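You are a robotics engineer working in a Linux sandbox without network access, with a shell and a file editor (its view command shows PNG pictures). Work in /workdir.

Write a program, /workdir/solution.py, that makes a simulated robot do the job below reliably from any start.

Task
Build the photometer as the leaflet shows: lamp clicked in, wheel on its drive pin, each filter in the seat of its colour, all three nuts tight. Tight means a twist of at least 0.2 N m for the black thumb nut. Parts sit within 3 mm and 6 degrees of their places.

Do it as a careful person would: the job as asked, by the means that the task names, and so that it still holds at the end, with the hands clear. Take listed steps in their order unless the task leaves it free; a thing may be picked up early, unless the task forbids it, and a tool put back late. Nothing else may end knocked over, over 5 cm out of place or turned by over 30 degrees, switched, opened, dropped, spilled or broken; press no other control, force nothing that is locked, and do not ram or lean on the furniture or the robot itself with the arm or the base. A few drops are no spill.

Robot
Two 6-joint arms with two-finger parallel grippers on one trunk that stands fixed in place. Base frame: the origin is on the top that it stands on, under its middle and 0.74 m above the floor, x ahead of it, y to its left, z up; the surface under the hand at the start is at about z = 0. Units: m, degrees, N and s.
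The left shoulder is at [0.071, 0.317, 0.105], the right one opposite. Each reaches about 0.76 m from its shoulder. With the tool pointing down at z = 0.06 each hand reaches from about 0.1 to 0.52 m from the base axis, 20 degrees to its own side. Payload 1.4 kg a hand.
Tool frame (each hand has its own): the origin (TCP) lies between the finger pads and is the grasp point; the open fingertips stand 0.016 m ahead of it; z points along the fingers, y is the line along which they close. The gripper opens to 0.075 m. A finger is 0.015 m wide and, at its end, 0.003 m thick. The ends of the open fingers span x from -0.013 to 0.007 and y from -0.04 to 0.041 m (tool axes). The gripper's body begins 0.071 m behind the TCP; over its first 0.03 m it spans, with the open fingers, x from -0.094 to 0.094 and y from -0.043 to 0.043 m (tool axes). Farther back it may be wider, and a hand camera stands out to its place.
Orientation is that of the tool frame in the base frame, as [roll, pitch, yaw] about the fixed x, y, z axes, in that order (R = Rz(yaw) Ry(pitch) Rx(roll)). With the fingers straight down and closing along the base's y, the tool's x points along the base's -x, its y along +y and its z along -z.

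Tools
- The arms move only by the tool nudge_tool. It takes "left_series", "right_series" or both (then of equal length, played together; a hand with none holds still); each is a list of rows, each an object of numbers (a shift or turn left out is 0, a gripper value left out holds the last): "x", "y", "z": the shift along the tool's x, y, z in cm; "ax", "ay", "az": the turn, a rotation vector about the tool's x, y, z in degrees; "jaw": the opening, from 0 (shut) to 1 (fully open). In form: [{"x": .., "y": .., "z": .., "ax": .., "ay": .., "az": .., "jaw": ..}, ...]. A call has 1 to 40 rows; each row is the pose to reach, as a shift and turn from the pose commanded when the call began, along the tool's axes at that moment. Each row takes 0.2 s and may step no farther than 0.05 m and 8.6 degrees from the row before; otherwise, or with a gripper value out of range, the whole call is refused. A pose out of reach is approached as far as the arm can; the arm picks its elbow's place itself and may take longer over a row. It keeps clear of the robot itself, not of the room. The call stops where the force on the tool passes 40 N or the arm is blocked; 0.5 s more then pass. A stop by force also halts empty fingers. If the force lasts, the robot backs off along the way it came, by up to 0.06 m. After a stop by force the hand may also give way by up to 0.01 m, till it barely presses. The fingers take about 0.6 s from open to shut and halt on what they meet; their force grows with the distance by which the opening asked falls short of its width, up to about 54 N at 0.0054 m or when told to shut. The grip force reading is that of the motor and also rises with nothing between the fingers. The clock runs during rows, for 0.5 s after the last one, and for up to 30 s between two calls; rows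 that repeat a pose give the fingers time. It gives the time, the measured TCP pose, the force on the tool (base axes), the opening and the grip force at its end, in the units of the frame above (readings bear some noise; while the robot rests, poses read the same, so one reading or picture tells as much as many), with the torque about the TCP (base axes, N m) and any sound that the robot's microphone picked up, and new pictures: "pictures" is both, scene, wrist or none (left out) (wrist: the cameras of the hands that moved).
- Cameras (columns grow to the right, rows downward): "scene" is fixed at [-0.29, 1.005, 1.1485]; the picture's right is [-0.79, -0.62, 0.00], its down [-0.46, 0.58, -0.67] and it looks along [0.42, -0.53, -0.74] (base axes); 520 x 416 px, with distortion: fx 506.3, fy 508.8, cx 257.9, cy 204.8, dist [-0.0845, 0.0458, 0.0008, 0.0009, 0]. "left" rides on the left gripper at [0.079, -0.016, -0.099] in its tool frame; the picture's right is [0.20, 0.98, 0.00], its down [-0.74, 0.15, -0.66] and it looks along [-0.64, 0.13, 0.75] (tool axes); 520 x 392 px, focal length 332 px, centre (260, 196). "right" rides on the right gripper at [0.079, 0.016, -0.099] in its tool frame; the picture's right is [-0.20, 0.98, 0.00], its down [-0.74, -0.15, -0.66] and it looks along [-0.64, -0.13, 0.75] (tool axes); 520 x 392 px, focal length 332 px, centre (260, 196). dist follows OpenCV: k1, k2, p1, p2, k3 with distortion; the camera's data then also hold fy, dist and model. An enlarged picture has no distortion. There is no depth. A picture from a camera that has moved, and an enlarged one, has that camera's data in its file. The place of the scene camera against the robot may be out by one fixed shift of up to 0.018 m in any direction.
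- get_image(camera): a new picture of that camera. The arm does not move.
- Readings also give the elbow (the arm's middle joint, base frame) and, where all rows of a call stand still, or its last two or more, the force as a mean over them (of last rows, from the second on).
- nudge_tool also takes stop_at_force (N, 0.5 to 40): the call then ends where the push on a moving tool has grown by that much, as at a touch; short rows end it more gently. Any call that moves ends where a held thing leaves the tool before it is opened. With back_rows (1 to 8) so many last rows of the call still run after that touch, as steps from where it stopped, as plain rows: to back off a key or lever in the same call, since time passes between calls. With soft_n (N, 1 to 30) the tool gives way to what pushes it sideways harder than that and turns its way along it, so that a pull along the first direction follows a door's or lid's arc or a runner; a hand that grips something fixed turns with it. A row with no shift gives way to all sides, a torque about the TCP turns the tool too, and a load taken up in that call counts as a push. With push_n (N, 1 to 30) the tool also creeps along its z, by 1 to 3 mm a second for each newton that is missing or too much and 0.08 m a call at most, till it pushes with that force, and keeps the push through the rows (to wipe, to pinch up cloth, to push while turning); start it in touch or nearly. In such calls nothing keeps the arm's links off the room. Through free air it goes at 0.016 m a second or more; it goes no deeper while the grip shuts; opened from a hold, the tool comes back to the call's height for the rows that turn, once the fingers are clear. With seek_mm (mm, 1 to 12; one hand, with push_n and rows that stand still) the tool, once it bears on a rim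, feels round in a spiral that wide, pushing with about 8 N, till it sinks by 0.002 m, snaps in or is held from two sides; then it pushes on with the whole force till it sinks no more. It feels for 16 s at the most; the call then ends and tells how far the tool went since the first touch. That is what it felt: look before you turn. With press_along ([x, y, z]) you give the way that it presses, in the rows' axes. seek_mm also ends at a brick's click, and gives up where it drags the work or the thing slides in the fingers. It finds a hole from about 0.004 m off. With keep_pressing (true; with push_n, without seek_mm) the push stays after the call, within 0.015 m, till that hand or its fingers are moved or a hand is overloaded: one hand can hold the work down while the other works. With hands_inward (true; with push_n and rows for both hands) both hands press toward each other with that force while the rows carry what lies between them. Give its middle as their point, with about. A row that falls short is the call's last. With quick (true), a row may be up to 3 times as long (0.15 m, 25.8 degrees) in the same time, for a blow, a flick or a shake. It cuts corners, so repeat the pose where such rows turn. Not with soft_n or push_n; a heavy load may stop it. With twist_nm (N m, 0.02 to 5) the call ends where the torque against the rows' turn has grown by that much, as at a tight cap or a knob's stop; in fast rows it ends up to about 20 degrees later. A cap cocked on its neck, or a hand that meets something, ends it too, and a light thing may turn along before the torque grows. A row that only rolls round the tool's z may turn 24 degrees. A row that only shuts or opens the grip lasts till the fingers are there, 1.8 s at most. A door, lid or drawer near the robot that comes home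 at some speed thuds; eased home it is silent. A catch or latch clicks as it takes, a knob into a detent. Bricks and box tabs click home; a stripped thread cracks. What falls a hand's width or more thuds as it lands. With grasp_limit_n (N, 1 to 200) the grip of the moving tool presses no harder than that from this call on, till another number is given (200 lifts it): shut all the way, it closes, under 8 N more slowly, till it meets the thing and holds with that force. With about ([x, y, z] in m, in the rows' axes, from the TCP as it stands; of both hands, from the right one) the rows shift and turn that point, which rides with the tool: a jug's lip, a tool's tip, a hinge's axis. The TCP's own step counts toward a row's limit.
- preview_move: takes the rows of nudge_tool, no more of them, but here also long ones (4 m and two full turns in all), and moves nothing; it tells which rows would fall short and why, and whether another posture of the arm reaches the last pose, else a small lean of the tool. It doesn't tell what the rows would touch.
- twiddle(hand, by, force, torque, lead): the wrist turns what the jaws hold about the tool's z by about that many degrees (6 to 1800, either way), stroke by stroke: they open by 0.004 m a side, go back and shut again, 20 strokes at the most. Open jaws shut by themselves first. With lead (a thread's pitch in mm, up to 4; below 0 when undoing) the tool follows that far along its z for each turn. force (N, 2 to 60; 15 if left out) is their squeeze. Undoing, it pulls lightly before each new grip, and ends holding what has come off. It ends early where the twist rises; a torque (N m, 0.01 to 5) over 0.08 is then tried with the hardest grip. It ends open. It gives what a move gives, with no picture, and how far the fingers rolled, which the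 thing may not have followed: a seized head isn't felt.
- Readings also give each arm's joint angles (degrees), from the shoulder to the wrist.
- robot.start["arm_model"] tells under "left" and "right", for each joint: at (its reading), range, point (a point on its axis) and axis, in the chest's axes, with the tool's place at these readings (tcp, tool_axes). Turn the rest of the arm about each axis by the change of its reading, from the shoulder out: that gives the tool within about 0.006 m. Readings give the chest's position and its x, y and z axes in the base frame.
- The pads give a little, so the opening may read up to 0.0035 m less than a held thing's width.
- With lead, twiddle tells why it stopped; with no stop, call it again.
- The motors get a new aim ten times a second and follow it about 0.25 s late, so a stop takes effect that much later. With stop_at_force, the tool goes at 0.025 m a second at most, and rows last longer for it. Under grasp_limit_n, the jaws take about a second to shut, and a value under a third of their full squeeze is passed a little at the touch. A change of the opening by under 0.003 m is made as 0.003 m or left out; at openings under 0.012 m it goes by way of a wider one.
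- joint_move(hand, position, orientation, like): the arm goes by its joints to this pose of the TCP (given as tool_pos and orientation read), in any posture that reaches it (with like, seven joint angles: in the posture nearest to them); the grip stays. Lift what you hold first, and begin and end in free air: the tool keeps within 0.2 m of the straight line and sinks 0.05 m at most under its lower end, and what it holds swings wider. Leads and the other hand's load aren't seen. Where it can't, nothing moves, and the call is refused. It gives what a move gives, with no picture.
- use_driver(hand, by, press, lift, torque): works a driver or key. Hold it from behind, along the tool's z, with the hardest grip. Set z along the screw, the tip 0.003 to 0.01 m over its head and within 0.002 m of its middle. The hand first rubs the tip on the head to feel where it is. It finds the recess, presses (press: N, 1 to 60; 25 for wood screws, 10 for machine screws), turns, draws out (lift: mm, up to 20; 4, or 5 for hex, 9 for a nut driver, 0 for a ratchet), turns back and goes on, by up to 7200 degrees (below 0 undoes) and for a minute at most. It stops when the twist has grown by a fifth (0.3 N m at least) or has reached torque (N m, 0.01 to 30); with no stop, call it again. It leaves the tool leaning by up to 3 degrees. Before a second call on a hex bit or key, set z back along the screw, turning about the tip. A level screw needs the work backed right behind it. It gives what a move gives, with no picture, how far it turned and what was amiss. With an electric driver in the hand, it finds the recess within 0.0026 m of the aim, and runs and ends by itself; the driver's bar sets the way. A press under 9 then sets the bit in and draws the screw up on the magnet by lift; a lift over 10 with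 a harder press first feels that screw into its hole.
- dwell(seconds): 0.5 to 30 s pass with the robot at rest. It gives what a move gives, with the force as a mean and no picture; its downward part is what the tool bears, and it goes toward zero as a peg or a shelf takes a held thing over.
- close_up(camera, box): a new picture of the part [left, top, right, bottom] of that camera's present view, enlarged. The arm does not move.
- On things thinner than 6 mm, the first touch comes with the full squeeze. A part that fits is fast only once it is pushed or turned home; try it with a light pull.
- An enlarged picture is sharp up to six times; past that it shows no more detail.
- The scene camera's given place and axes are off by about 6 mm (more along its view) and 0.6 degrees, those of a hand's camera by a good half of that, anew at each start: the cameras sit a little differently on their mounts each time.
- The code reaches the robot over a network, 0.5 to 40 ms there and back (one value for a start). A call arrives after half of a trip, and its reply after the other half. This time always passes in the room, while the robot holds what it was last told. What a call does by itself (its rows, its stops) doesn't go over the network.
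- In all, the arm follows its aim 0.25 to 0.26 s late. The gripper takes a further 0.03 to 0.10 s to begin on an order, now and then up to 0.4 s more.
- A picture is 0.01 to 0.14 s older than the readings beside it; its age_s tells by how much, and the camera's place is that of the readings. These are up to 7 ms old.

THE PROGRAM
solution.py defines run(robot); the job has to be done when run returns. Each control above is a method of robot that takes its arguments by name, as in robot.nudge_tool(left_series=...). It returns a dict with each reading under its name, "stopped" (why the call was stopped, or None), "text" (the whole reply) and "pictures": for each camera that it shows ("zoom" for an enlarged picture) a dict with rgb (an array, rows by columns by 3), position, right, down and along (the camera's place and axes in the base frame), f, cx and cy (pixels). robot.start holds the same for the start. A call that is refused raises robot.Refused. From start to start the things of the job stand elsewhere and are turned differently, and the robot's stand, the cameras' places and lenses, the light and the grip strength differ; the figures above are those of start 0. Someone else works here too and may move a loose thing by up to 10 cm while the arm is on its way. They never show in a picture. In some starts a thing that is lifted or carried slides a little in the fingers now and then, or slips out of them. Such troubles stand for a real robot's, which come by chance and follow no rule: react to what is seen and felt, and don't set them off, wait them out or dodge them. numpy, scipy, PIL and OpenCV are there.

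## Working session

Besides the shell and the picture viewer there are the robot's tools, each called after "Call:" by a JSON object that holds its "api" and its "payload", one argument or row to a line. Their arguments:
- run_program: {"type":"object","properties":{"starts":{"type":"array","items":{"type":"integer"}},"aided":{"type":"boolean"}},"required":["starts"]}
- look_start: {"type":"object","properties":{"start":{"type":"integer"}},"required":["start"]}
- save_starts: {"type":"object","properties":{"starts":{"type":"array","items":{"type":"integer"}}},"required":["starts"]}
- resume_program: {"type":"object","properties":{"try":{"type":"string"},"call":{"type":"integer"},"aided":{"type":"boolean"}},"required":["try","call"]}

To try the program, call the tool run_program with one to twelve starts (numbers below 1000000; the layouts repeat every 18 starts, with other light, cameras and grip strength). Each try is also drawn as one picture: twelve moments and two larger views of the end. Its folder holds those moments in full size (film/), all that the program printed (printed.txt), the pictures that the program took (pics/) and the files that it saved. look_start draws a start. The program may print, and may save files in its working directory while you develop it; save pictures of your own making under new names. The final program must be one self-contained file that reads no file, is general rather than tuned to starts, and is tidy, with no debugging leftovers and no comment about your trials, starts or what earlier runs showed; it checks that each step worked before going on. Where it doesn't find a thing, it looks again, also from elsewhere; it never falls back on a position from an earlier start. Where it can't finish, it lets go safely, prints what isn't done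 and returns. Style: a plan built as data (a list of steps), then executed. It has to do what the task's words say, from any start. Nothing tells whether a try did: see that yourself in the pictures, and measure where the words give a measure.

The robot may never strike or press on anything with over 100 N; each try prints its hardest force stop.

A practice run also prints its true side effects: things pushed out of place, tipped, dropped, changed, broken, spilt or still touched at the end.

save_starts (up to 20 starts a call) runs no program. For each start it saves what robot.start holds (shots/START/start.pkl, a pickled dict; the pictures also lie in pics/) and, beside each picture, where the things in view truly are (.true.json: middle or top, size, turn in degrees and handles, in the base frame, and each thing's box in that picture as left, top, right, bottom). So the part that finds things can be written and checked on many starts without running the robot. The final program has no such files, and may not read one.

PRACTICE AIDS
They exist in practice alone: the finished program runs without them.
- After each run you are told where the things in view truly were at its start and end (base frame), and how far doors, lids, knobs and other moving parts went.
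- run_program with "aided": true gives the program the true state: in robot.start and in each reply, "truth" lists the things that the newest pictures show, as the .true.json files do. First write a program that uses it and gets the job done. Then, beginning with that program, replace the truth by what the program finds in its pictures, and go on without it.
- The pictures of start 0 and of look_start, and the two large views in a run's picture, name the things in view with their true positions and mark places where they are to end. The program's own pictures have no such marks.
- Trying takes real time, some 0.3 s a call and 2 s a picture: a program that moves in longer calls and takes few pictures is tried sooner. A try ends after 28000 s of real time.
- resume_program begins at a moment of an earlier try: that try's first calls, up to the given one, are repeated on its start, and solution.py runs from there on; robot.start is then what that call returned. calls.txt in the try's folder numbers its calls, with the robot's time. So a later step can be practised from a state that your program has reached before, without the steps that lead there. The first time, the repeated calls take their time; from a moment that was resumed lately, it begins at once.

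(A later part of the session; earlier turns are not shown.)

```bash
cd /workdir; ls; ls dev dev/src; wc -l dev/src/*
```

```text
dev
pics
runs
shots
solution.py
start0
v
dev:
__pycache__
an1.py
an2.py
ba.py
ba_base.py
ba_parts.py
ba_parts2.py
base_fit.pkl
basefits.pkl
build.sh
cal7.pkl
calfits.pkl
common.py
ds.py
foot.py
full.py
k1.py
kin0.py
lib.py
mont.py
src
sv.py
t1.py
t2.py
t3.py
t4.py
t5.py
t6.py
truth.pkl
x0.py

dev/src:
00_head.py
10_geometry.py
20_things.py
30_vision.py
40_arm.py
   17 dev/src/00_head.py
  141 dev/src/10_geometry.py
  100 dev/src/20_things.py
  179 dev/src/30_vision.py
   45 dev/src/40_arm.py
  482 total
```

```bash
cd /workdir; cat dev/src/00_head.py dev/src/10_geometry.py dev/src/20_things.py
```

```text
"""Builds the photometer in the leaflet's order, guided by the two hand cameras.

Lengths are in millimetres, poses are 4 x 4 matrices, and angles are radians
unless they are written as constants times DEG.
"""
from dataclasses import dataclass, field
from functools import cached_property

import cv2
import numpy as np
from numpy.linalg import inv, norm
from scipy.optimize import least_squares
from scipy.spatial import ConvexHull
from scipy.spatial.transform import Rotation

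DEG = np.pi / 180


# ------------------------------------------------------------------ geometry

def turn(axis, angle):
    """Pose(s) turned about axis 0, 1 or 2."""
    angle = np.asarray(angle, float)
    i, j = (axis + 1) % 3, (axis + 2) % 3
    pose = np.zeros(angle.shape + (4, 4)) + np.eye(4)
    pose[..., i, i] = pose[..., j, j] = np.cos(angle)
    pose[..., j, i], pose[..., i, j] = np.sin(angle), -np.sin(angle)
    return pose


def shift(x=0.0, y=0.0, z=0.0):
    """Pose(s) shifted without a turn."""
    place = np.stack(np.broadcast_arrays(x, y, z), -1)
    pose = np.zeros(place.shape[:-1] + (4, 4)) + np.eye(4)
    pose[..., :3, 3] = place
    return pose


def twisted(twist):
    """The pose given by a shift and a rotation vector."""
    pose = shift(*twist[:3])
    pose[:3, :3] = Rotation.from_rotvec(twist[3:]).as_matrix()
    return pose


def twist_of(pose):
    """Shift and rotation vector of one pose or of a row of poses."""
    return np.concatenate([pose[..., :3, 3], Rotation.from_matrix(pose[..., :3, :3]).as_rotvec()], -1)


def carried(pose, points):
    """Points taken from the frame of the pose(s) into the parent frame."""
    return points @ np.swapaxes(pose[..., :3, :3], -1, -2) + pose[..., None, :3, 3]


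def yaw_of(pose):
    return np.arctan2(pose[1, 0], pose[0, 0])


def lean_of(pose):
    return np.arccos(np.clip(pose[2, 2], -1, 1))


def levelled(pose):
    return shift(*pose[:3, 3]) @ turn(2, yaw_of(pose))


def wrapped(angle, period=2 * np.pi):
    return (angle + period / 2) % period - period / 2


def circle(radius, z, count, at=(0, 0)):
    angle = np.arange(count) * 2 * np.pi / count
    return np.c_[at[0] + radius * np.cos(angle), at[1] + radius * np.sin(angle), np.full(count, z)]


class Shape:
    """A thing's visible edges and its solid pieces, in its own frame."""

    def __init__(self):
        self.edges = np.zeros((0, 3, 3))  # point, direction, and the side it is seen from
        self.walls, self.drums, self.blocks = [], [], []

    def rim(self, radius, z, facing=0, at=(0, 0)):
        """A level circle; facing 1 keeps only the half toward the eye, -1 the other half."""
        count = int(np.clip(5 * radius, 20, 100))
        out = circle(1, 0, count)
        return self._add(circle(radius, z, count, at), np.cross([0, 0, 1], out), facing * out)

    def line(self, start, end, facing=(0, 0, 0)):
        span = np.subtract(end, start)
        count = max(3, int(norm(span) / 4))
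        return self._add(start + np.outer((np.arange(count) + 0.5) / count, span), span / norm(span), facing)

    def wall(self, radius, low, high, at=(0, 0)):
        """The two outlines of an upright cylinder."""
        self.walls.append((np.array(at), radius, np.linspace(low, high, int(4 + (high - low) / 3))))
        return self

    def drum(self, radius, low, high, at=(0, 0)):
        """A solid upright cylinder."""
        self.drums.append((np.array(at), radius, low, high))
        return self

    def block(self, corners):
        """A convex solid."""
        self.blocks.append(np.unique(ConvexHull(corners).equations.round(6), axis=0))
        return self

    def box(self, xs, ys, zs):
        return self.block([(x, y, z) for x in xs for y in ys for z in zs])

    def _add(self, *columns):
        self.edges = np.concatenate([self.edges, np.stack(np.broadcast_arrays(*columns), 1)])
        return self

    def outline(self, eye):
        """Points and directions of the edges that face the eye and are not hidden by the shape."""
        point, direction, facing = self.edges.transpose(1, 0, 2)
        sight = (eye - point) / norm(eye - point, axis=1, keepdims=True)
        seen = (facing * sight).sum(1) >= 0.08 * norm(facing, axis=1)
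        points, directions = [point[seen]], [direction[seen]]
        for at, radius, heights in self.walls:
            away = eye[:2] - at
            for side in (-1, 1):
                angle = np.arctan2(away[1], away[0]) + side * np.arccos(min(1, radius / norm(away)))
                points.append(circle(0, 0, len(heights), at + radius * np.array([np.cos(angle), np.sin(angle)])))
                points[-1][:, 2] = heights
                directions.append(np.tile([0, 0, 1.0], (len(heights), 1)))
        points, directions = np.vstack(points), np.vstack(directions)
        seen = ~self.hides(points, eye, -0.3)
        return points[seen], directions[seen]

    def hides(self, points, eye, margin):
        """Which points have a solid, grown by the margin, between them and the eye."""
        hidden = np.zeros(len(points), bool)
        ray = eye - points + 1e-9
        for at, radius, low, high in self.drums:
            ends = (np.array([[low - margin], [high + margin]]) - points[:, 2]) / ray[:, 2]
            enter, leave = np.clip(np.sort(ends, 0), 0, 1)
            start = points[:, :2] - at
            nearest = np.clip(-(start * ray[:, :2]).sum(1) / (ray[:, :2] ** 2).sum(1), enter, leave)
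            hidden |= (leave > enter) & (norm(start + nearest[:, None] * ray[:, :2], axis=1) < radius + margin)
        for planes in self.blocks:
            rate = ray @ planes[:, :3].T
            crossing = (margin - points @ planes[:, :3].T - planes[:, 3]) / rate
            enter = np.where(rate < 0, crossing, 0).max(1).clip(0)
            hidden |= np.where(rate > 0, crossing, 1).min(1).clip(max=1) > enter
        return hidden

    def distance(self, points):
        """How far each point is, at least, from the solids; below zero inside."""
        gaps = [np.maximum(norm(points[..., :2] - at, axis=-1) - radius,
                           np.maximum(low - points[..., 2], points[..., 2] - high))
                for at, radius, low, high in self.drums]
        gaps += [(points @ planes[:, :3].T + planes[:, 3]).max(-1) for planes in self.blocks]
        return np.min(gaps, 0)


# -------------------------------------------------------------------- things

SPINDLE, STUD, DRIVE_PIN = (-30, 0), (18, 0), (-30, -22.5)  # on the base
POSTS = ((18, 66), (18, -66))
SEAT_COLOURS = ("red", "orange", "yellow", "green", "teal", "blue", "purple", "white")
SEATS = {colour: tuple(at[:2]) for colour, at in zip(SEAT_COLOURS, circle(48, 0, 8))}  # on the wheel


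@dataclass(eq=False)
class Kind:
    """What one sort of thing looks like. Its frame lies at the middle of its foot."""
    name: str
    shape: Shape
    height: float
    rings: list  # (radius, height) of the circles that catch the eye from above
    patches: list  # (colour, points of that colour)
    ring_at: tuple = (0, 0)
    period: float = 0.0  # the turn after which it looks the same again; 0 if it is round


def base_kind():
    shape = Shape().box((-110, 110), (-85, 85), (0, 31.8))
    for side in (-1, 1):
        shape.line((80 + 20 * side, -54, 32.2), (80 + 20 * side, 54, 32.2))
        shape.line((61, 55 * side, 32.2), (99, 55 * side, 32.2))
        for y in (48.5, 19.74, 14.48):
            shape.line((70, y * side, 32.2), (90, y * side, 32.2))
        for y in (-34, 0, 34):
            shape.line((80.12 + 15.32 * side, y - 10, 32.2), (80.12 + 15.32 * side, y + 10, 32.2))
        shape.line((110 * side, -75, 31.6), (110 * side, 75, 31.6), (-side, 0, 0))
        shape.line((-100, 85 * side, 31.6), (100, 85 * side, 31.6), (0, -side, 0))
    for at, low, top in ((SPINDLE, 56, 88), (POSTS[0], 32, 100), (POSTS[1], 32, 100)):
        shape.wall(4, low + 2, top - 18, at).rim(3, top, at=at).drum(4, low, top - 1, at)
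    shape.rim(28, 56, at=SPINDLE).drum(28, 53, 56, SPINDLE).rim(20, 32, 1, SPINDLE).drum(20, 32, 53, SPINDLE)
    shape.rim(4, 38, at=STUD).rim(5, 32, 1, STUD).drum(5, 32, 37, STUD)
    frame = [(x, y, 32) for x in (62.4, 97.7) for y in (-40, -17, 17, 40)] + [(80, 52, 32), (80, -52, 32)]
    top = [(x, y, 32) for x in (-95, -70, 45) for y in (-70, -45, 45, 70)]
    return Kind("base", shape, 100, [(28, 56)], [("label", np.array(frame)), ("pale", np.array(top))],
                SPINDLE, 360 * DEG)


def wheel_kind():
    shape = Shape().rim(66, 4, -1).rim(66, 0, 1).drum(66, 0, 4).rim(15, 20).rim(4.55, 20).drum(15, 4, 20)
    shape.rim(5.25, 4.2, at=(0, -22.5))
    patches = [("black", circle(60, 4, 16)[1::2])]
    for colour, at in SEATS.items():
        shape.rim(13.9, 9, -1, at).rim(13.9, 4, 1, at).rim(10.9, 9, at=at).drum(13.9, 4, 9, at)
        patches.append((colour, circle(12.4, 9, 8, at)))
    return Kind("wheel", shape, 20, [(66, 3)], patches, period=360 * DEG)


def bridge_kind():
    shape = Shape().box((-19, 19), (-80, 80), (0, 8)).rim(18.6, 24).rim(16.07, 24).drum(18.6, 8, 24)
    for side in (-1, 1):
        for z, facing in ((8, -side), (0, side)):
            shape.line((19 * side, -77, z), (19 * side, 77, z), (facing, 0, 0))
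            shape.line((-17, 80 * side, z), (17, 80 * side, z), (0, facing, 0))
        shape.rim(4.95, 8, at=(0, 66 * side))
    plate = [(x, y, 8) for x in (-12, 12) for y in (-72, -55, -40, 40, 55, 72)]
    return Kind("bridge", shape, 24, [(18.6, 24), (16, 24)], [("navy", np.array(plate))], period=180 * DEG)


def filter_kind(colour):
    shape = Shape().rim(10, 15.4).rim(6.94, 16).rim(10, 1.1, 1).wall(10, 2, 14).drum(10, 1.1, 15.4)
    return Kind(colour + " filter", shape, 16, [(10, 15.4)], [(colour, circle(8.4, 16, 12))])


BASE, WHEEL, BRIDGE = base_kind(), wheel_kind(), bridge_kind()
FILTERS = {colour: filter_kind(colour) for colour in SEAT_COLOURS}
PLUG = Kind("lamp plug",
            Shape().rim(5, 16.2).rim(9, 14.8).rim(9, 0, 1).wall(9, 1, 13).drum(9, 0, 14.8),
            16, [(9, 14.8), (5, 16.2)], [("lamp", circle(2.5, 16.2, 6)), ("brass", circle(7.3, 16, 10))])
DIFFUSER = Kind("diffuser",
                Shape().rim(13, 13).rim(13, 0, 1).wall(13, 1, 12).drum(13, 0, 13),
                14, [(13, 13)], [("white", np.vstack([circle(10, 13.5, 8), circle(4, 14, 4)]))])
NUT = Kind("thumb nut",
           Shape().rim(7, 16).rim(4.2, 16).rim(12.94, 14.6, -1).rim(12.94, 5.2, 1).drum(12.94, 5.2, 14.6),
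           16, [(13, 14.6), (7, 16)], [("dark", circle(10, 16, 10)), ("brass", circle(5.6, 16, 8))])
SPACER = Kind("spacer",
              Shape().rim(9, 48).rim(5.66, 48).rim(9, 0, 1).wall(9, 2, 46).drum(9, 0, 48),
              48, [(9, 48), (5, 48)], [("steel", circle(7.3, 48, 8)), ("bore", circle(1.5, 48, 4))])
VIAL = Kind("vial",
            Shape().rim(15.6, 53).rim(14.5, 0, 1).wall(14.5, 2, 28).wall(16, 38, 50).drum(14.5, 0, 36).drum(15.6, 36, 53),
            53, [(15.8, 53)], [("white", np.vstack([circle(12, 53, 8), circle(5, 53, 4)]))])
HOOD = Kind("hood",
            Shape().rim(12, 62.3).rim(23, 60, -1).rim(21, 62, 1).rim(23, 0, 1).wall(23, 2, 58).drum(23, 0, 60),
            62, [(23, 60), (12, 62.3)], [("black", circle(17, 62, 12)), ("steel", circle(6, 62.3, 6))])


def hand_shape(opening):
    """The fingers and the gripper's body in the tool's frame."""
    shape = Shape().box((-60, 12), (-70, 70), (-140, -62))
    for side in (-1, 1):
        section = {16: (-2, 3), 0: (-17, 5), -48: (-58, 26), -70: (-58, 26)}  # height: (far edge, thickness)
        for ends in ((16, 0), (0, -48, -70)):
            shape.block([(x, side * (opening / 2 + y), z) for z in ends
                         for x in (7, section[z][0]) for y in (0, section[z][1])])
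    return shape
```

```bash
cd /workdir; cat dev/src/30_vision.py dev/src/40_arm.py
```

```text
# -------------------------------------------------------------------- vision

def sample(image, pixels):
    pixels = pixels.astype(np.float32)
    return cv2.remap(image, pixels[..., 0], pixels[..., 1], cv2.INTER_LINEAR)


def edge_field(image, floor):
    """Edges as vectors at twice their angle: long where an edge is clear, whatever its sign."""
    gx, gy = cv2.Sobel(image, -1, 1, 0, scale=1 / 8), cv2.Sobel(image, -1, 0, 1, scale=1 / 8)
    xx, yy, xy = (cv2.transform(a * b, np.ones((1, 3))) for a, b in ((gx, gx), (gy, gy), (gx, gy)))
    return np.dstack([xx - yy, 2 * xy]) / (xx + yy + floor ** 2)[..., None]


class Picture:
    """One picture with its lens, the camera's pose and the hand that shows in it."""

    def __init__(self, data, eye, hand):
        self.rgb = cv2.GaussianBlur(data["rgb"].astype(np.float32), (0, 0), 0.8)
        self.focal, self.centre = data["f"], np.array([data["cx"], data["cy"]]) - 0.5
        self.size = np.array(self.rgb.shape[1::-1])
        self.eye, self.hand = eye, hand

    @cached_property
    def grain(self):
        """The slope of brightness that noise alone gives."""
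        return max(0.5, float(np.median(norm(cv2.Sobel(self.rgb, -1, 1, 0, scale=1 / 8)[::3, ::3], axis=2))))

    @cached_property
    def edges(self):
        return edge_field(self.rgb, 3 * self.grain)

    def project(self, points):
        local = carried(inv(self.eye), points)
        return self.centre + self.focal * local[..., :2] / np.maximum(local[..., 2:], 1)

    def shows(self, points, others=(), margin=2.0):
        """Which points are in the frame and hidden neither by the hand nor by other (shape, pose) pairs."""
        pixels = self.project(points)
        seen = ((pixels > 3) & (pixels < self.size - 4)).all(1)
        for shape, pose, grown in [(*self.hand, margin)] + [(*other, 0.5) for other in others]:
            back = inv(pose)
            seen &= ~shape.hides(carried(back, points), (back @ self.eye)[:3, 3], grown)
        return seen


class Outline:
    """A shape's visible edge points in one picture, and how they move with the shape."""

    def __init__(self, picture, shape, pose, others, margin):
        self.picture = picture
        points, directions = shape.outline((inv(pose) @ picture.eye)[:3, 3])
        seen = picture.shows(carried(pose, points), others, margin)
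        points, directions = points[seen], directions[seen]
        view = inv(picture.eye) @ pose
        local = carried(view, points)
        self.pixels = picture.project(carried(pose, points))
        self.scale = picture.focal / local[:, 2]
        lens = np.zeros((len(points), 2, 3))
        lens[:, 0, 0] = lens[:, 1, 1] = 1
        lens[:, :, 2] = -local[:, :2] / local[:, 2:]
        by_shift = self.scale[:, None, None] * lens @ view[:3, :3]
        self.motion = np.concatenate([by_shift, np.cross(points[:, None], by_shift)], 2)
        along = np.einsum("nij,nj->ni", by_shift, directions)
        self.along = along / norm(along, axis=1, keepdims=True)
        self.across = self.along[:, ::-1] * [-1, 1]

    def agreement(self, twists, blur):
        """How well the picture's edges follow the outline after each of the twists."""
        edges = cv2.GaussianBlur(self.picture.edges, (0, 0), blur) if blur else self.picture.edges
        found = sample(edges, self.pixels + np.tensordot(twists, self.motion, (1, 2)))
        x, y = self.across.T
        return (found * np.c_[x * x - y * y, 2 * x * y]).sum(2).mean(1)

    def misses(self, reach):
        """How far across the outline the likeliest edge lies, in pixels, and how clear it is."""
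        steps = np.arange(-reach - 1.5, reach + 1.6, 0.5)
        grid = self.pixels[:, None] + steps[:, None] * self.across[:, None]
        profile = sum(sample(self.picture.rgb, grid + k * self.along[:, None]) for k in (-1.5, 0, 1.5))
        slope = norm(profile[:, 4:] - profile[:, :-4], axis=2) / 6
        before, here, after = slope[:, :-2], slope[:, 1:-1], slope[:, 2:]
        merit = np.sqrt(here) * (here >= after) * (here > before) * np.exp(-1.4 * (steps[3:-3] / reach) ** 2)
        best = np.arange(len(merit)), merit.argmax(1)
        before, here, after = before[best], here[best], after[best]
        miss = steps[3:-3][best[1]] + 0.25 * (before - after) / np.minimum(before - 2 * here + after, -1e-6)
        return miss, (merit[best] > 0) * here ** 2 / (here ** 2 + (3 * self.picture.grain) ** 2)


@dataclass
class Fit:
    pose: np.ndarray
    quality: float = 0.0  # from 0 for no likeness to 1 for every edge in place
    count: int = 0  # edge points in view
    certainty: np.ndarray = None  # inverse covariance of a twist of the pose, from the pictures alone

    def good(self, quality=0.3, count=25):
        return self.quality > quality and self.count >= count


def search(outline, spread):
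    """The twist, within about twice the spread, that lays the outline best on the picture's edges."""
    random = np.random.default_rng(0)
    motion = outline.motion * spread
    squares, axes = np.linalg.eigh(np.einsum("nij,nik->jk", motion, motion) / len(motion))
    seeds, width = np.zeros((1, 6)), 1.5 * np.sqrt(squares[-1])
    while width > 1:
        steps = random.normal(size=(1200, 6)) / np.sqrt(0.7 + squares / width ** 2) @ axes.T
        tries = np.vstack([seeds, seeds[random.integers(len(seeds), size=len(steps))] + steps])
        merit = outline.agreement(tries * spread, max(0.8, width / 4)) * np.exp(-0.01 * (tries ** 2).sum(1))
        seeds, width = tries[np.argsort(-merit)[:15]], 0.65 * width
    return seeds[0] * spread


def fit(shape, guess, spread, pictures, others=(), margin=2.0):
    """Lays a shape on the pictures' edges, from a guess and its spread along and about the shape's axes."""
    spread = np.multiply(spread, [1, 1, 1, DEG, DEG, DEG])

    def outlines(pose):
        every = [Outline(picture, shape, pose, others, margin) for picture in pictures]
        return [outline for outline in every if len(outline.pixels) >= 8]

    first = outlines(guess)
    if not first:
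        return Fit(guess)
    pose, certainty = guess @ twisted(search(first[0], spread)), None
    for reach in (5, 4, 4, 3, 3, 2, 2, 2):
        rows, misses = [np.zeros((0, 6))], [[]]
        for outline in outlines(pose):
            miss, clear = outline.misses(reach)
            noise = np.hypot(0.5, 0.15 * outline.scale)
            weight = np.sqrt(clear / (1 + (miss / np.maximum(noise, reach - 2.0)) ** 2)) / noise
            rows.append(weight[:, None] * np.einsum("ni,nij->nj", outline.across, outline.motion))
            misses.append(weight * miss)
        rows, prior = np.vstack(rows), np.diag(spread ** -2.0)
        certainty = rows.T @ rows
        pull = rows.T @ np.concatenate(misses) - prior @ twist_of(inv(guess) @ pose)
        pose = pose @ twisted(np.linalg.solve(certainty + prior, pull))
    last = outlines(pose)
    counts = [len(outline.pixels) for outline in last]
    quality = np.dot([outline.agreement(np.zeros((1, 6)), 0)[0] for outline in last], counts) / max(1, sum(counts))
    return Fit(pose, quality, sum(counts), certainty)


def ring_scores(edges, radius):
    """For each pixel, how well the edges round it make a circle of that radius."""
    y, x = np.mgrid[-int(radius) - 2:int(radius) + 3, -int(radius) - 2:int(radius) + 3] + 1e-6
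    band = np.exp(-((np.hypot(x, y) - radius) / max(0.7, 0.03 * radius)) ** 2)
    band /= band.sum() * (x * x + y * y)
    return cv2.filter2D(edges[0], -1, band * (x * x - y * y)) + cv2.filter2D(edges[1], -1, band * 2 * x * y)


class Plan:
    """A picture redrawn as if the camera looked straight down, so that level circles are round."""

    def __init__(self, picture):
        self.picture = picture
        focal, (cx, cy) = picture.focal, picture.centre
        lens = np.array([[focal, 0, cx], [0, focal, cy], [0, 0, 1]]) @ picture.eye[:3, :3].T
        corners = np.array([(u, v, 1) for u in (0, picture.size[0]) for v in (0, picture.size[1])]) @ inv(lens).T
        corners = focal * np.clip(corners[:, :2] / np.maximum(-corners[:, 2:], 1e-3), -1.5, 1.5)
        self.origin = corners.min(0)
        size = np.maximum(corners.max(0) - self.origin, 8).astype(int)
        warp = lens @ [[1, 0, self.origin[0]], [0, 1, self.origin[1]], [0, 0, -focal]]
        image = cv2.warpPerspective(picture.rgb, warp, tuple(size), flags=cv2.INTER_LINEAR | cv2.WARP_INVERSE_MAP)
        self.edges, self.known = cv2.split(edge_field(image, 3 * picture.grain)), {}

    def circles(self, rings, floor):
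        """Places (x, y, score) where such rings show on a thing that stands at the floor's height."""
        key = tuple(rings), floor
            eye, focal = self.picture.eye[:3, 3], self.picture.focal
            depth = max(eye[2] - floor - rings[0][1], 40)
            scores = sum(ring_scores(self.edges, radius * focal / depth) for radius, _ in rings) / len(rings)
            v, u = np.nonzero((scores >= cv2.dilate(scores, np.ones((7, 7)))) & (scores > 0.2))
            best = np.argsort(-scores[v, u])[:40]
            self.known[key] = np.c_[eye[:2] + (np.c_[u, v] + self.origin) * depth / focal, scores[v, u]][best]


# ---------------------------------------------------------------------- arms

JOINT_LOW = np.array([-140, -85, 24, -88, -85, -118]) * DEG
JOINT_HIGH = np.array([140, 115, 172, 88, 85, 118]) * DEG
FULL_OPENING = 75.0


class Chain:
    """The arm as a turntable, three parallel joints and a wrist that swings and rolls."""

    def __init__(self, model, chest):
        points, axes = 1000 * (np.array(model["point"]) + chest), np.array(model["axis"])
        wrist = points[5] + axes[5] * np.dot(points[6] - points[5], axes[5])
        forearm = points[4] - points[3]
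        self.axis = points[0, :2]
        self.shoulder = norm((points[1] - points[0])[:2]), points[1, 2]
        self.links = norm([points[3] - points[1], forearm, wrist - points[4]], axis=1)
        self.bend = (model["at"][1] + model["at"][3]) * DEG - np.arctan2(norm(forearm[:2]), forearm[2])
        self.tip = np.array(model["tool_axes"]) @ (1000 * (np.array(model["tcp"]) + chest) - wrist)

    def pitches(self, joints):
        return np.cumsum(joints[..., 1:4], -1) - [0, self.bend, 0]

    def pose(self, joints):
        pitch = self.pitches(joints)
        wrist = shift(self.shoulder[0] + np.sin(pitch) @ self.links, 0, self.shoulder[1] + np.cos(pitch) @ self.links)
        return (shift(*self.axis) @ turn(2, joints[..., 0]) @ wrist @ turn(1, pitch[..., 2])
                @ turn(0, joints[..., 4]) @ turn(2, joints[..., 5]) @ shift(*self.tip))

    def joints(self, pose):
        """Joint angles for the pose(s); out of reach, the elbow comes out straight."""
        upper, fore, hand = self.links
        wrist = (pose @ shift(*-self.tip))[..., :3, 3] - [*self.axis, self.shoulder[1]]
        bearing = np.arctan2(wrist[..., 1], wrist[..., 0])
        local = turn(2, -bearing) @ pose
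        pitch = np.arctan2(local[..., 0, 2], local[..., 2, 2]) % (2 * np.pi)
        out = norm(wrist[..., :2], axis=-1) - self.shoulder[0] - hand * np.sin(pitch)
        up = wrist[..., 2] - hand * np.cos(pitch)
        elbow = np.arccos(np.clip((out ** 2 + up ** 2 - upper ** 2 - fore ** 2) / (2 * upper * fore), -1, 1))
        lean = np.arctan2(out, up) - np.arctan2(fore * np.sin(elbow), upper + fore * np.cos(elbow))
        return np.stack([bearing, lean, elbow + self.bend, pitch - lean - elbow - self.bend,
                         -np.arcsin(np.clip(local[..., 1, 2], -1, 1)),
                         np.arctan2(local[..., 1, 0], local[..., 1, 1])], -1)
```

```bash
cd /workdir; cat dev/k1.py dev/t1.py dev/sv.py dev/t3.py dev/t4.py dev/t6.py dev/common.py dev/mont.py dev/build.sh
```

```text
"""ideal planar arm model (mm, radians)"""
import numpy as np
from scipy.spatial.transform import Rotation
inv=np.linalg.inv
def rx(a): return rot(0,a)
def ry(a): return rot(1,a)
def rz(a): return rot(2,a)
def rot(axis,a):
    a=np.asarray(a,float);i,j=(axis+1)%3,(axis+2)%3
    T=np.zeros(a.shape+(4,4));T[...,3,3]=T[...,axis,axis]=1
    T[...,i,i]=T[...,j,j]=np.cos(a);T[...,j,i]=np.sin(a);T[...,i,j]=-np.sin(a);return T
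def shift(x=0,y=0,z=0):
    p=np.stack(np.broadcast_arrays(x,y,z),-1);T=np.zeros(p.shape[:-1]+(4,4))+np.eye(4);T[...,:3,3]=p;return T
def pose(R,p): T=np.eye(4);T[:3,:3]=R;T[:3,3]=p;return T
class Chain:
    def __init__(s,m,chest):
        P=1000*(np.array(m['point'])+chest);A=np.array(m['axis']);at=np.radians(m['at'])
        s.axis=P[0,:2];s.sh=np.array([np.hypot(*(P[1]-P[0])[:2]),P[1,2]])
        W=P[5]+A[5]*np.dot(P[6]-P[5],A[5])
        s.L=np.linalg.norm([P[3]-P[1],P[4]-P[3],W-P[4]],axis=1)
        f=P[4]-P[3];s.bend=at[1]+at[3]-np.arctan2(np.hypot(*f[:2]),f[2])
        s.off=np.array(m['tool_axes'])@(1000*(np.array(m['tcp'])+chest)-W)
    def fk(s,q):
        q=np.asarray(q);a=np.cumsum(q[...,1:4],-1)-[0,s.bend,0]
        return shift(*s.axis)@rz(q[...,0])@shift(s.sh[0]+np.sin(a)@s.L,0,s.sh[1]+np.cos(a)@s.L)@ry(a[...,2])@rx(q[...,4])@rz(q[...,5])@shift(*s.off)
    def ik(s,T):
        W=(T@shift(*-s.off))[...,:3,3]-[*s.axis,s.sh[1]];az=np.arctan2(W[...,1],W[...,0]);M=rz(-az)@T
        ph=np.arctan2(M[...,0,2],M[...,2,2])%(2*np.pi)
        r=np.hypot(W[...,0],W[...,1])-s.sh[0]-s.L[2]*np.sin(ph);z=W[...,2]-s.L[2]*np.cos(ph)
        e=np.arccos(np.clip((r*r+z*z-s.L[0]**2-s.L[1]**2)/(2*s.L[0]*s.L[1]),-1,1))
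        q1=np.arctan2(r,z)-np.arctan2(s.L[1]*np.sin(e),s.L[0]+s.L[1]*np.cos(e))
        return np.stack([az,q1,e+s.bend,ph-q1-e-s.bend,-np.arcsin(np.clip(M[...,1,2],-1,1)),np.arctan2(M[...,1,0],M[...,1,1])],-1)
def reading(o,h): return pose(Rotation.from_euler('xyz',o[h+'_orientation'],degrees=True).as_matrix(),1000*np.array(o[h+'_tool_pos']))
from lib import *
from sv import load
import k1,pickle,time,sys
from mont import mont
np.set_printoptions(precision=2,suppress=True,linewidth=170)
def E0(h):
    s=1 if h=='left' else -1
    al=np.array([-.643,.133*s,.754]);ri=np.array([.203*s,.979,0]);return k1.pose(Rotation.from_matrix(np.c_[ri,np.cross(al,ri),al]).as_matrix(),[79,-16*s,-99.5])
def yawscan(pic,kind,xy,z=0):
    P,T,F=kind.shape.edges.transpose(1,0,2);m=norm(F,axis=1)==0;P,T=P[m],T[m]
    ys=np.arange(0,kind.period,2*DEG);W=shift(*xy,z)@turn(2,ys)@shift(*-np.array(kind.ring_at))
    u=pic.project(carried(W,P));t=pic.project(carried(W,P+T))-u;t/=norm(t,axis=-1,keepdims=True)
    f=sample(cv2.GaussianBlur(pic.edges,(0,0),1.5),u);s=(f[...,0]*(t[...,1]**2-t[...,0]**2)-2*f[...,1]*t[...,0]*t[...,1]).mean(1)
    return W[s.argmax()],s.max()
def draw(pic,shape,pose,im=None,col=(255,0,255)):
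    im=pic.rgb.astype(np.uint8) if im is None else im
    for x,y in Outline(pic,shape,pose,(),2).pixels: im[int(round(y)),int(round(x))]=col
    return im
if __name__=='__main__':
  out={}
  for k in range(18):
    st,S,T=load(k);t=time.time();ims=[];line=''
    for s in S:
        tool=k1.reading(s['o'],s['h']);pic=Picture(s['pics'][0],tool@E0(s['h']),(hand_shape(75),tool))
        C=Plan(pic).circles(BASE.rings,0)
        C=[c for c in C if 150<c[0]<480 and abs(c[1])<450][:4];best=None
        for c in C:
            W,sc=yawscan(pic,BASE,c[:2])
            if best is None or sc>best[1]: best=W,sc,c[2]
        if best is None or best[1]<.1: continue
        F=fit(BASE.shape,best[0],[3,3,10,2,2,2],[pic])
        if F.good(.35,150):
            F2=fit(BASE.shape,F.pose,[1,1,3,2,2,1],[Picture(p,pic.eye,pic.hand) for p in s['pics']])
            out.setdefault(k,[]).append(dict(h=s['h'],tool=tool,X=inv(pic.eye)@F2.pose,cert=F2.certainty,q=F2.quality,n=F2.count,pose=F2.pose))
            line+=f" {s['h'][0]}({F.pose[0,3]:.0f},{F.pose[1,3]:.0f},{F.pose[2,3]:.0f}|{lean_of(F.pose)/DEG:.1f},{yaw_of(F.pose)/DEG+90:.0f}|{F.quality:.2f})"
    print(k,f'{time.time()-t:.0f}s',line)
  pickle.dump(out,open('basefits.pkl','wb'))
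import pickle,glob,numpy as np
from k1 import *
def path(k): return glob.glob(f'/workdir/runs/0[01][09]_start{18+k}/log.pkl')[0]
def load(k):
    L=pickle.load(open(path(k),'rb'));S=[];last=L[0][2];T={}
    for n,a,o in L:
        if 'left_tool_pos' in o: last=o
        tr=o.get('truth')
        if tr:
            for t in (tr if isinstance(tr,list) else tr.get('things',[])): T[(t['name'],tuple(t['centre']))]=t
        if n=='get_image' and a['camera']!='scene': S.append(dict(h=a['camera'],o=last,pics=[o['pictures'][a['camera']]]))
        if n=='close_up' and S: S[-1]['pics'].append(o['pictures']['zoom'])
    return L[0][2],S,list(T.values())
if __name__=='__main__':
    TT={}
    for k in range(18):
        st,S,T=load(k);TT[k]=T
        print(k,len(T),[(t['centre'][:2],t['yaw']) for t in T if 'base' in t['name']],sorted(set(t['name'] for t in T if not any(w in t['name'] for w in('filter','spacer','nut','lamp','vial','hood','tray','base')))))
    pickle.dump(TT,open('truth.pkl','wb'))
from t1 import *
R={}
for st in (19,27,33):
    start,B,V=pickle.load(open(f'/workdir/runs/012_start{st}/cal.pkl','rb'));out=[];t=time.time()
    W=shift(B[0],B[1],0)@turn(2,-90*DEG)
    for s in V:
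        h=s['h'];tool=k1.reading(s['o'],h);pics=[Picture(p,tool@E0(h),(hand_shape(75),tool)) for p in s['pics']]
        G=W
        F=fit(BASE.shape,G,[12,12,10,2,2,2],pics[:1],margin=5)
        F1=fit(BASE.shape,F.pose,[1,1,2,1,1,1],pics[:1],margin=5)
        F=fit(BASE.shape,F.pose,[1,1,2,1,1,1],pics,margin=5)
        print(f'{F.quality:.2f}',end=' ')
        if F.good(.7,150): out.append(dict(h=h,q=Chain(start['arm_model'][h],start['chest position']).joints(tool),prev=s['prev'],X=inv(pics[0].eye)@F.pose,cert=F.certainty,d=twist_of(inv(F.pose)@F1.pose)))
    R[st]=(start['arm_model'],start['chest position'],B,out)
    print(st,len(out),len(V),f'{time.time()-t:.0f}s','sd',np.median([np.sqrt(np.diag(inv(o['cert']))) for o in out],0)/[1,1,1,DEG,DEG,DEG],'wide-vs-all',np.sqrt(np.mean([o['d']**2 for o in out],0))/[1,1,1,DEG,DEG,DEG])
pickle.dump(R,open('calfits.pkl','wb'))
from t1 import *
R=pickle.load(open('calfits.pkl','rb'))
def torque(c,q):
    def U(q):
        z=np.cos(c.pitches(q))*c.links;T=c.pose(q)@shift(-30,0,-95)
        return 9.81e-3*(1.4*z[...,0]/2+1.0*(z[...,0]+z[...,1]/2)+.7*z.sum(-1)+.9*T[...,2,3])
    return -np.stack([(U(q+e*1e-4)-U(q))/1e-4 for e in np.eye(6)],-1)
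names=dict(off=6,E=6,base=3,mount=3,flex=6,gsign=6,dirn=6,gain=6,link=3)
sig=dict(off=3,E=np.array([4,4,4,.5,.5,.5]),base=np.array([30,30,5]),mount=np.array([5,1,1]),flex=1,gsign=1,dirn=1,gain=1,link=3)
def solve(st,h,use,show=False):
    am,ch,B,V=R[st];c=Chain(am[h],ch);V=[v for v in V if v['h']==h];q=np.array([v['q'] for v in V]);X=np.array([v['X'] for v in V]);tau=torque(c,q);dr=np.tanh((q-np.array([v['prev'] for v in V]))/DEG);L0=c.links.copy()
    def un(x):
        p={k:np.zeros(n) for k,n in names.items()};i=0
        for k in use: p[k]=x[i:i+names[k]]*sig[k];i+=names[k]
        return p
    def res(x):
        p=un(x);c.links=L0+p['link']
        T=c.pose(q+DEG*(p['off']+p['flex']*tau+p['gsign']*np.tanh(tau/.05)+p['dirn']*dr+p['gain']*(q-q.mean(0))))@E0(h)@twisted(p['E']*[1,1,1,DEG,DEG,DEG])@X
        W=shift(B[0]+p['base'][0],B[1]+p['base'][1],p['mount'][0])@turn(2,(-90+p['base'][2])*DEG)@turn(0,p['mount'][1]*DEG)@turn(1,p['mount'][2]*DEG)
        return twist_of(inv(W@shift(0,0,60))@T@shift(0,0,60))/[1,1,1,DEG,DEG,DEG]
    n=sum(names[k] for k in use)
    x=least_squares(lambda x:np.r_[(res(x)/[.4,.4,.4,.12,.12,.12]).ravel(),x],np.zeros(n)).x
    if show: print(st,h,len(V),{k:v.round(2).tolist() for k,v in un(x).items() if k in use})
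    return res(x),x
if __name__=='__main__':
  for use in(['off','E','base'],['off','E','base','mount'],['off','E','base','flex'],['off','E','base','gsign'],['off','E','base','dirn'],['off','E','base','gain'],['off','E','base','link'],['off','E','base','flex','dirn'],['off','E','base','flex','gsign'],['off','E','base','flex','gsign','dirn']):
    r=np.vstack([solve(st,h,use)[0] for st in R for h in('left','right')]);print(use[3:],np.sqrt((r**2).mean(0)))
  for st in (19,27,33):
    for h in('left','right'): solve(st,h,['off','E','base','flex','gsign','dirn'],True)
from t1 import *
import lib
R=pickle.load(open('calfits.pkl','rb'))
def label(p):
    x,y,z=p
    if abs(z-32.2)<.01:
        if abs(x-60)<.01 or abs(x-100)<.01: return f'lab x{x:.0f}'
        if abs(abs(y)-55)<.01: return f'lab y{y:.0f}'
        if min(abs(x-64.8),abs(x-95.44))<.05: return f'key x{x:.0f}'
        return f'key y{y:.0f}'
    if abs(z-31.6)<.01: return f'edge x{x:.0f}' if abs(x)>109 else f'edge y{y:.0f}'
    if abs(z-56)<.01 and abs(np.hypot(x+30,y)-28)<.1: return 'platter'
    if abs(z-32)<.01: return 'hub' if x<0 else 'studfoot'
    if abs(z-38)<.01 and abs(y)<6: return 'studtop'
    return ('top ' if z in(88,100) else 'wall ')+('spindle' if abs(y)<10 else 'post')
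acc={}
for st in R:
    start,B,V=pickle.load(open(f'/workdir/runs/012_start{st}/cal.pkl','rb'))
    for s,o in zip(V,R[st][3]):
        h=s['h'];tool=k1.reading(s['o'],h)
        for k,p in enumerate(s['pics']):
            pic=Picture(p,tool@E0(h),(hand_shape(75),tool));pose=pic.eye@o['X'];eye=(inv(pose)@pic.eye)[:3,3]
            P,T=BASE.shape.outline(eye);m=pic.shows(carried(pose,P),(),5);P=P[m]
            if len(P)<8: continue
            O=Outline(pic,BASE.shape,pose,(),5);miss,clear=O.misses(3)
            g=np.einsum('ni,nij->nj',O.across,O.motion)[:,:3]
            for p_,g_,mi,cl,sc in zip(P,g,miss,clear,O.scale):
                if cl<.5: continue
                L=label(p_)
                if L.split()[0] in('lab','key','edge'): n=np.eye(3)[0 if ' x' in L else 1]
                else:
                    c=min([(-30,0),(18,0),(18,66),(18,-66)],key=lambda c:norm(p_[:2]-c)) if L not in('platter','hub') else (-30,0);n=np.r_[p_[:2]-c,0];n/=norm(n)
                    if 'wall' not in L: L+=' near' if n@(eye-p_)>0 else ' far'
                acc.setdefault(L,[[],[]])[k>0].append(mi/sc*np.sign(g_@n))
for L in sorted(acc): print(f'{L:18}',*[f'{np.median(a):6.2f} +-{np.subtract(*np.percentile(a,[84,16]))/2:.2f} ({len(a)})' for a in acc[L] if a])
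import numpy as np, pickle, time, os
from scipy.spatial.transform import Rotation as Rot
from PIL import Image
def rv(v): return Rot.from_rotvec(v).as_matrix()
def rpy(o): return Rot.from_euler('xyz',o,degrees=True).as_matrix()
class Log:
    def __init__(s,robot): s.r=robot; s.log=[('start',{},robot.start)]; s.start=robot.start
    def __getattr__(s,n):
        f=getattr(s.r,n)
        def g(**k):
            t=time.time(); o=f(**k); o=dict(o); o['wall']=time.time()-t; s.log.append((n,k,o)); return o
        return g
    def save(s): pickle.dump(s.log,open('log.pkl','wb'))
import sys
from PIL import Image
def mont(files,out,cols=3,scale=1.0):
    ims=[Image.open(f).convert('RGB') if isinstance(f,str) else Image.fromarray(f) for f in files]
    w=max(i.size[0] for i in ims); h=max(i.size[1] for i in ims)
    cols=min(cols,len(ims)); rows=(len(ims)+cols-1)//cols
    W=Image.new('RGB',(w*cols,h*rows))
    for k,i in enumerate(ims): W.paste(i,((k%cols)*w,(k//cols)*h))
    if scale!=1: W=W.resize((int(W.size[0]*scale),int(W.size[1]*scale)),Image.LANCZOS)
    W.save(out)
if __name__=='__main__': mont(sys.argv[3:],sys.argv[1],int(sys.argv[2]))
#!/bin/sh
cat /workdir/dev/src/[0-8]*.py > /workdir/dev/lib.py
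cat /workdir/dev/src/*.py > /workdir/dev/full.py
```

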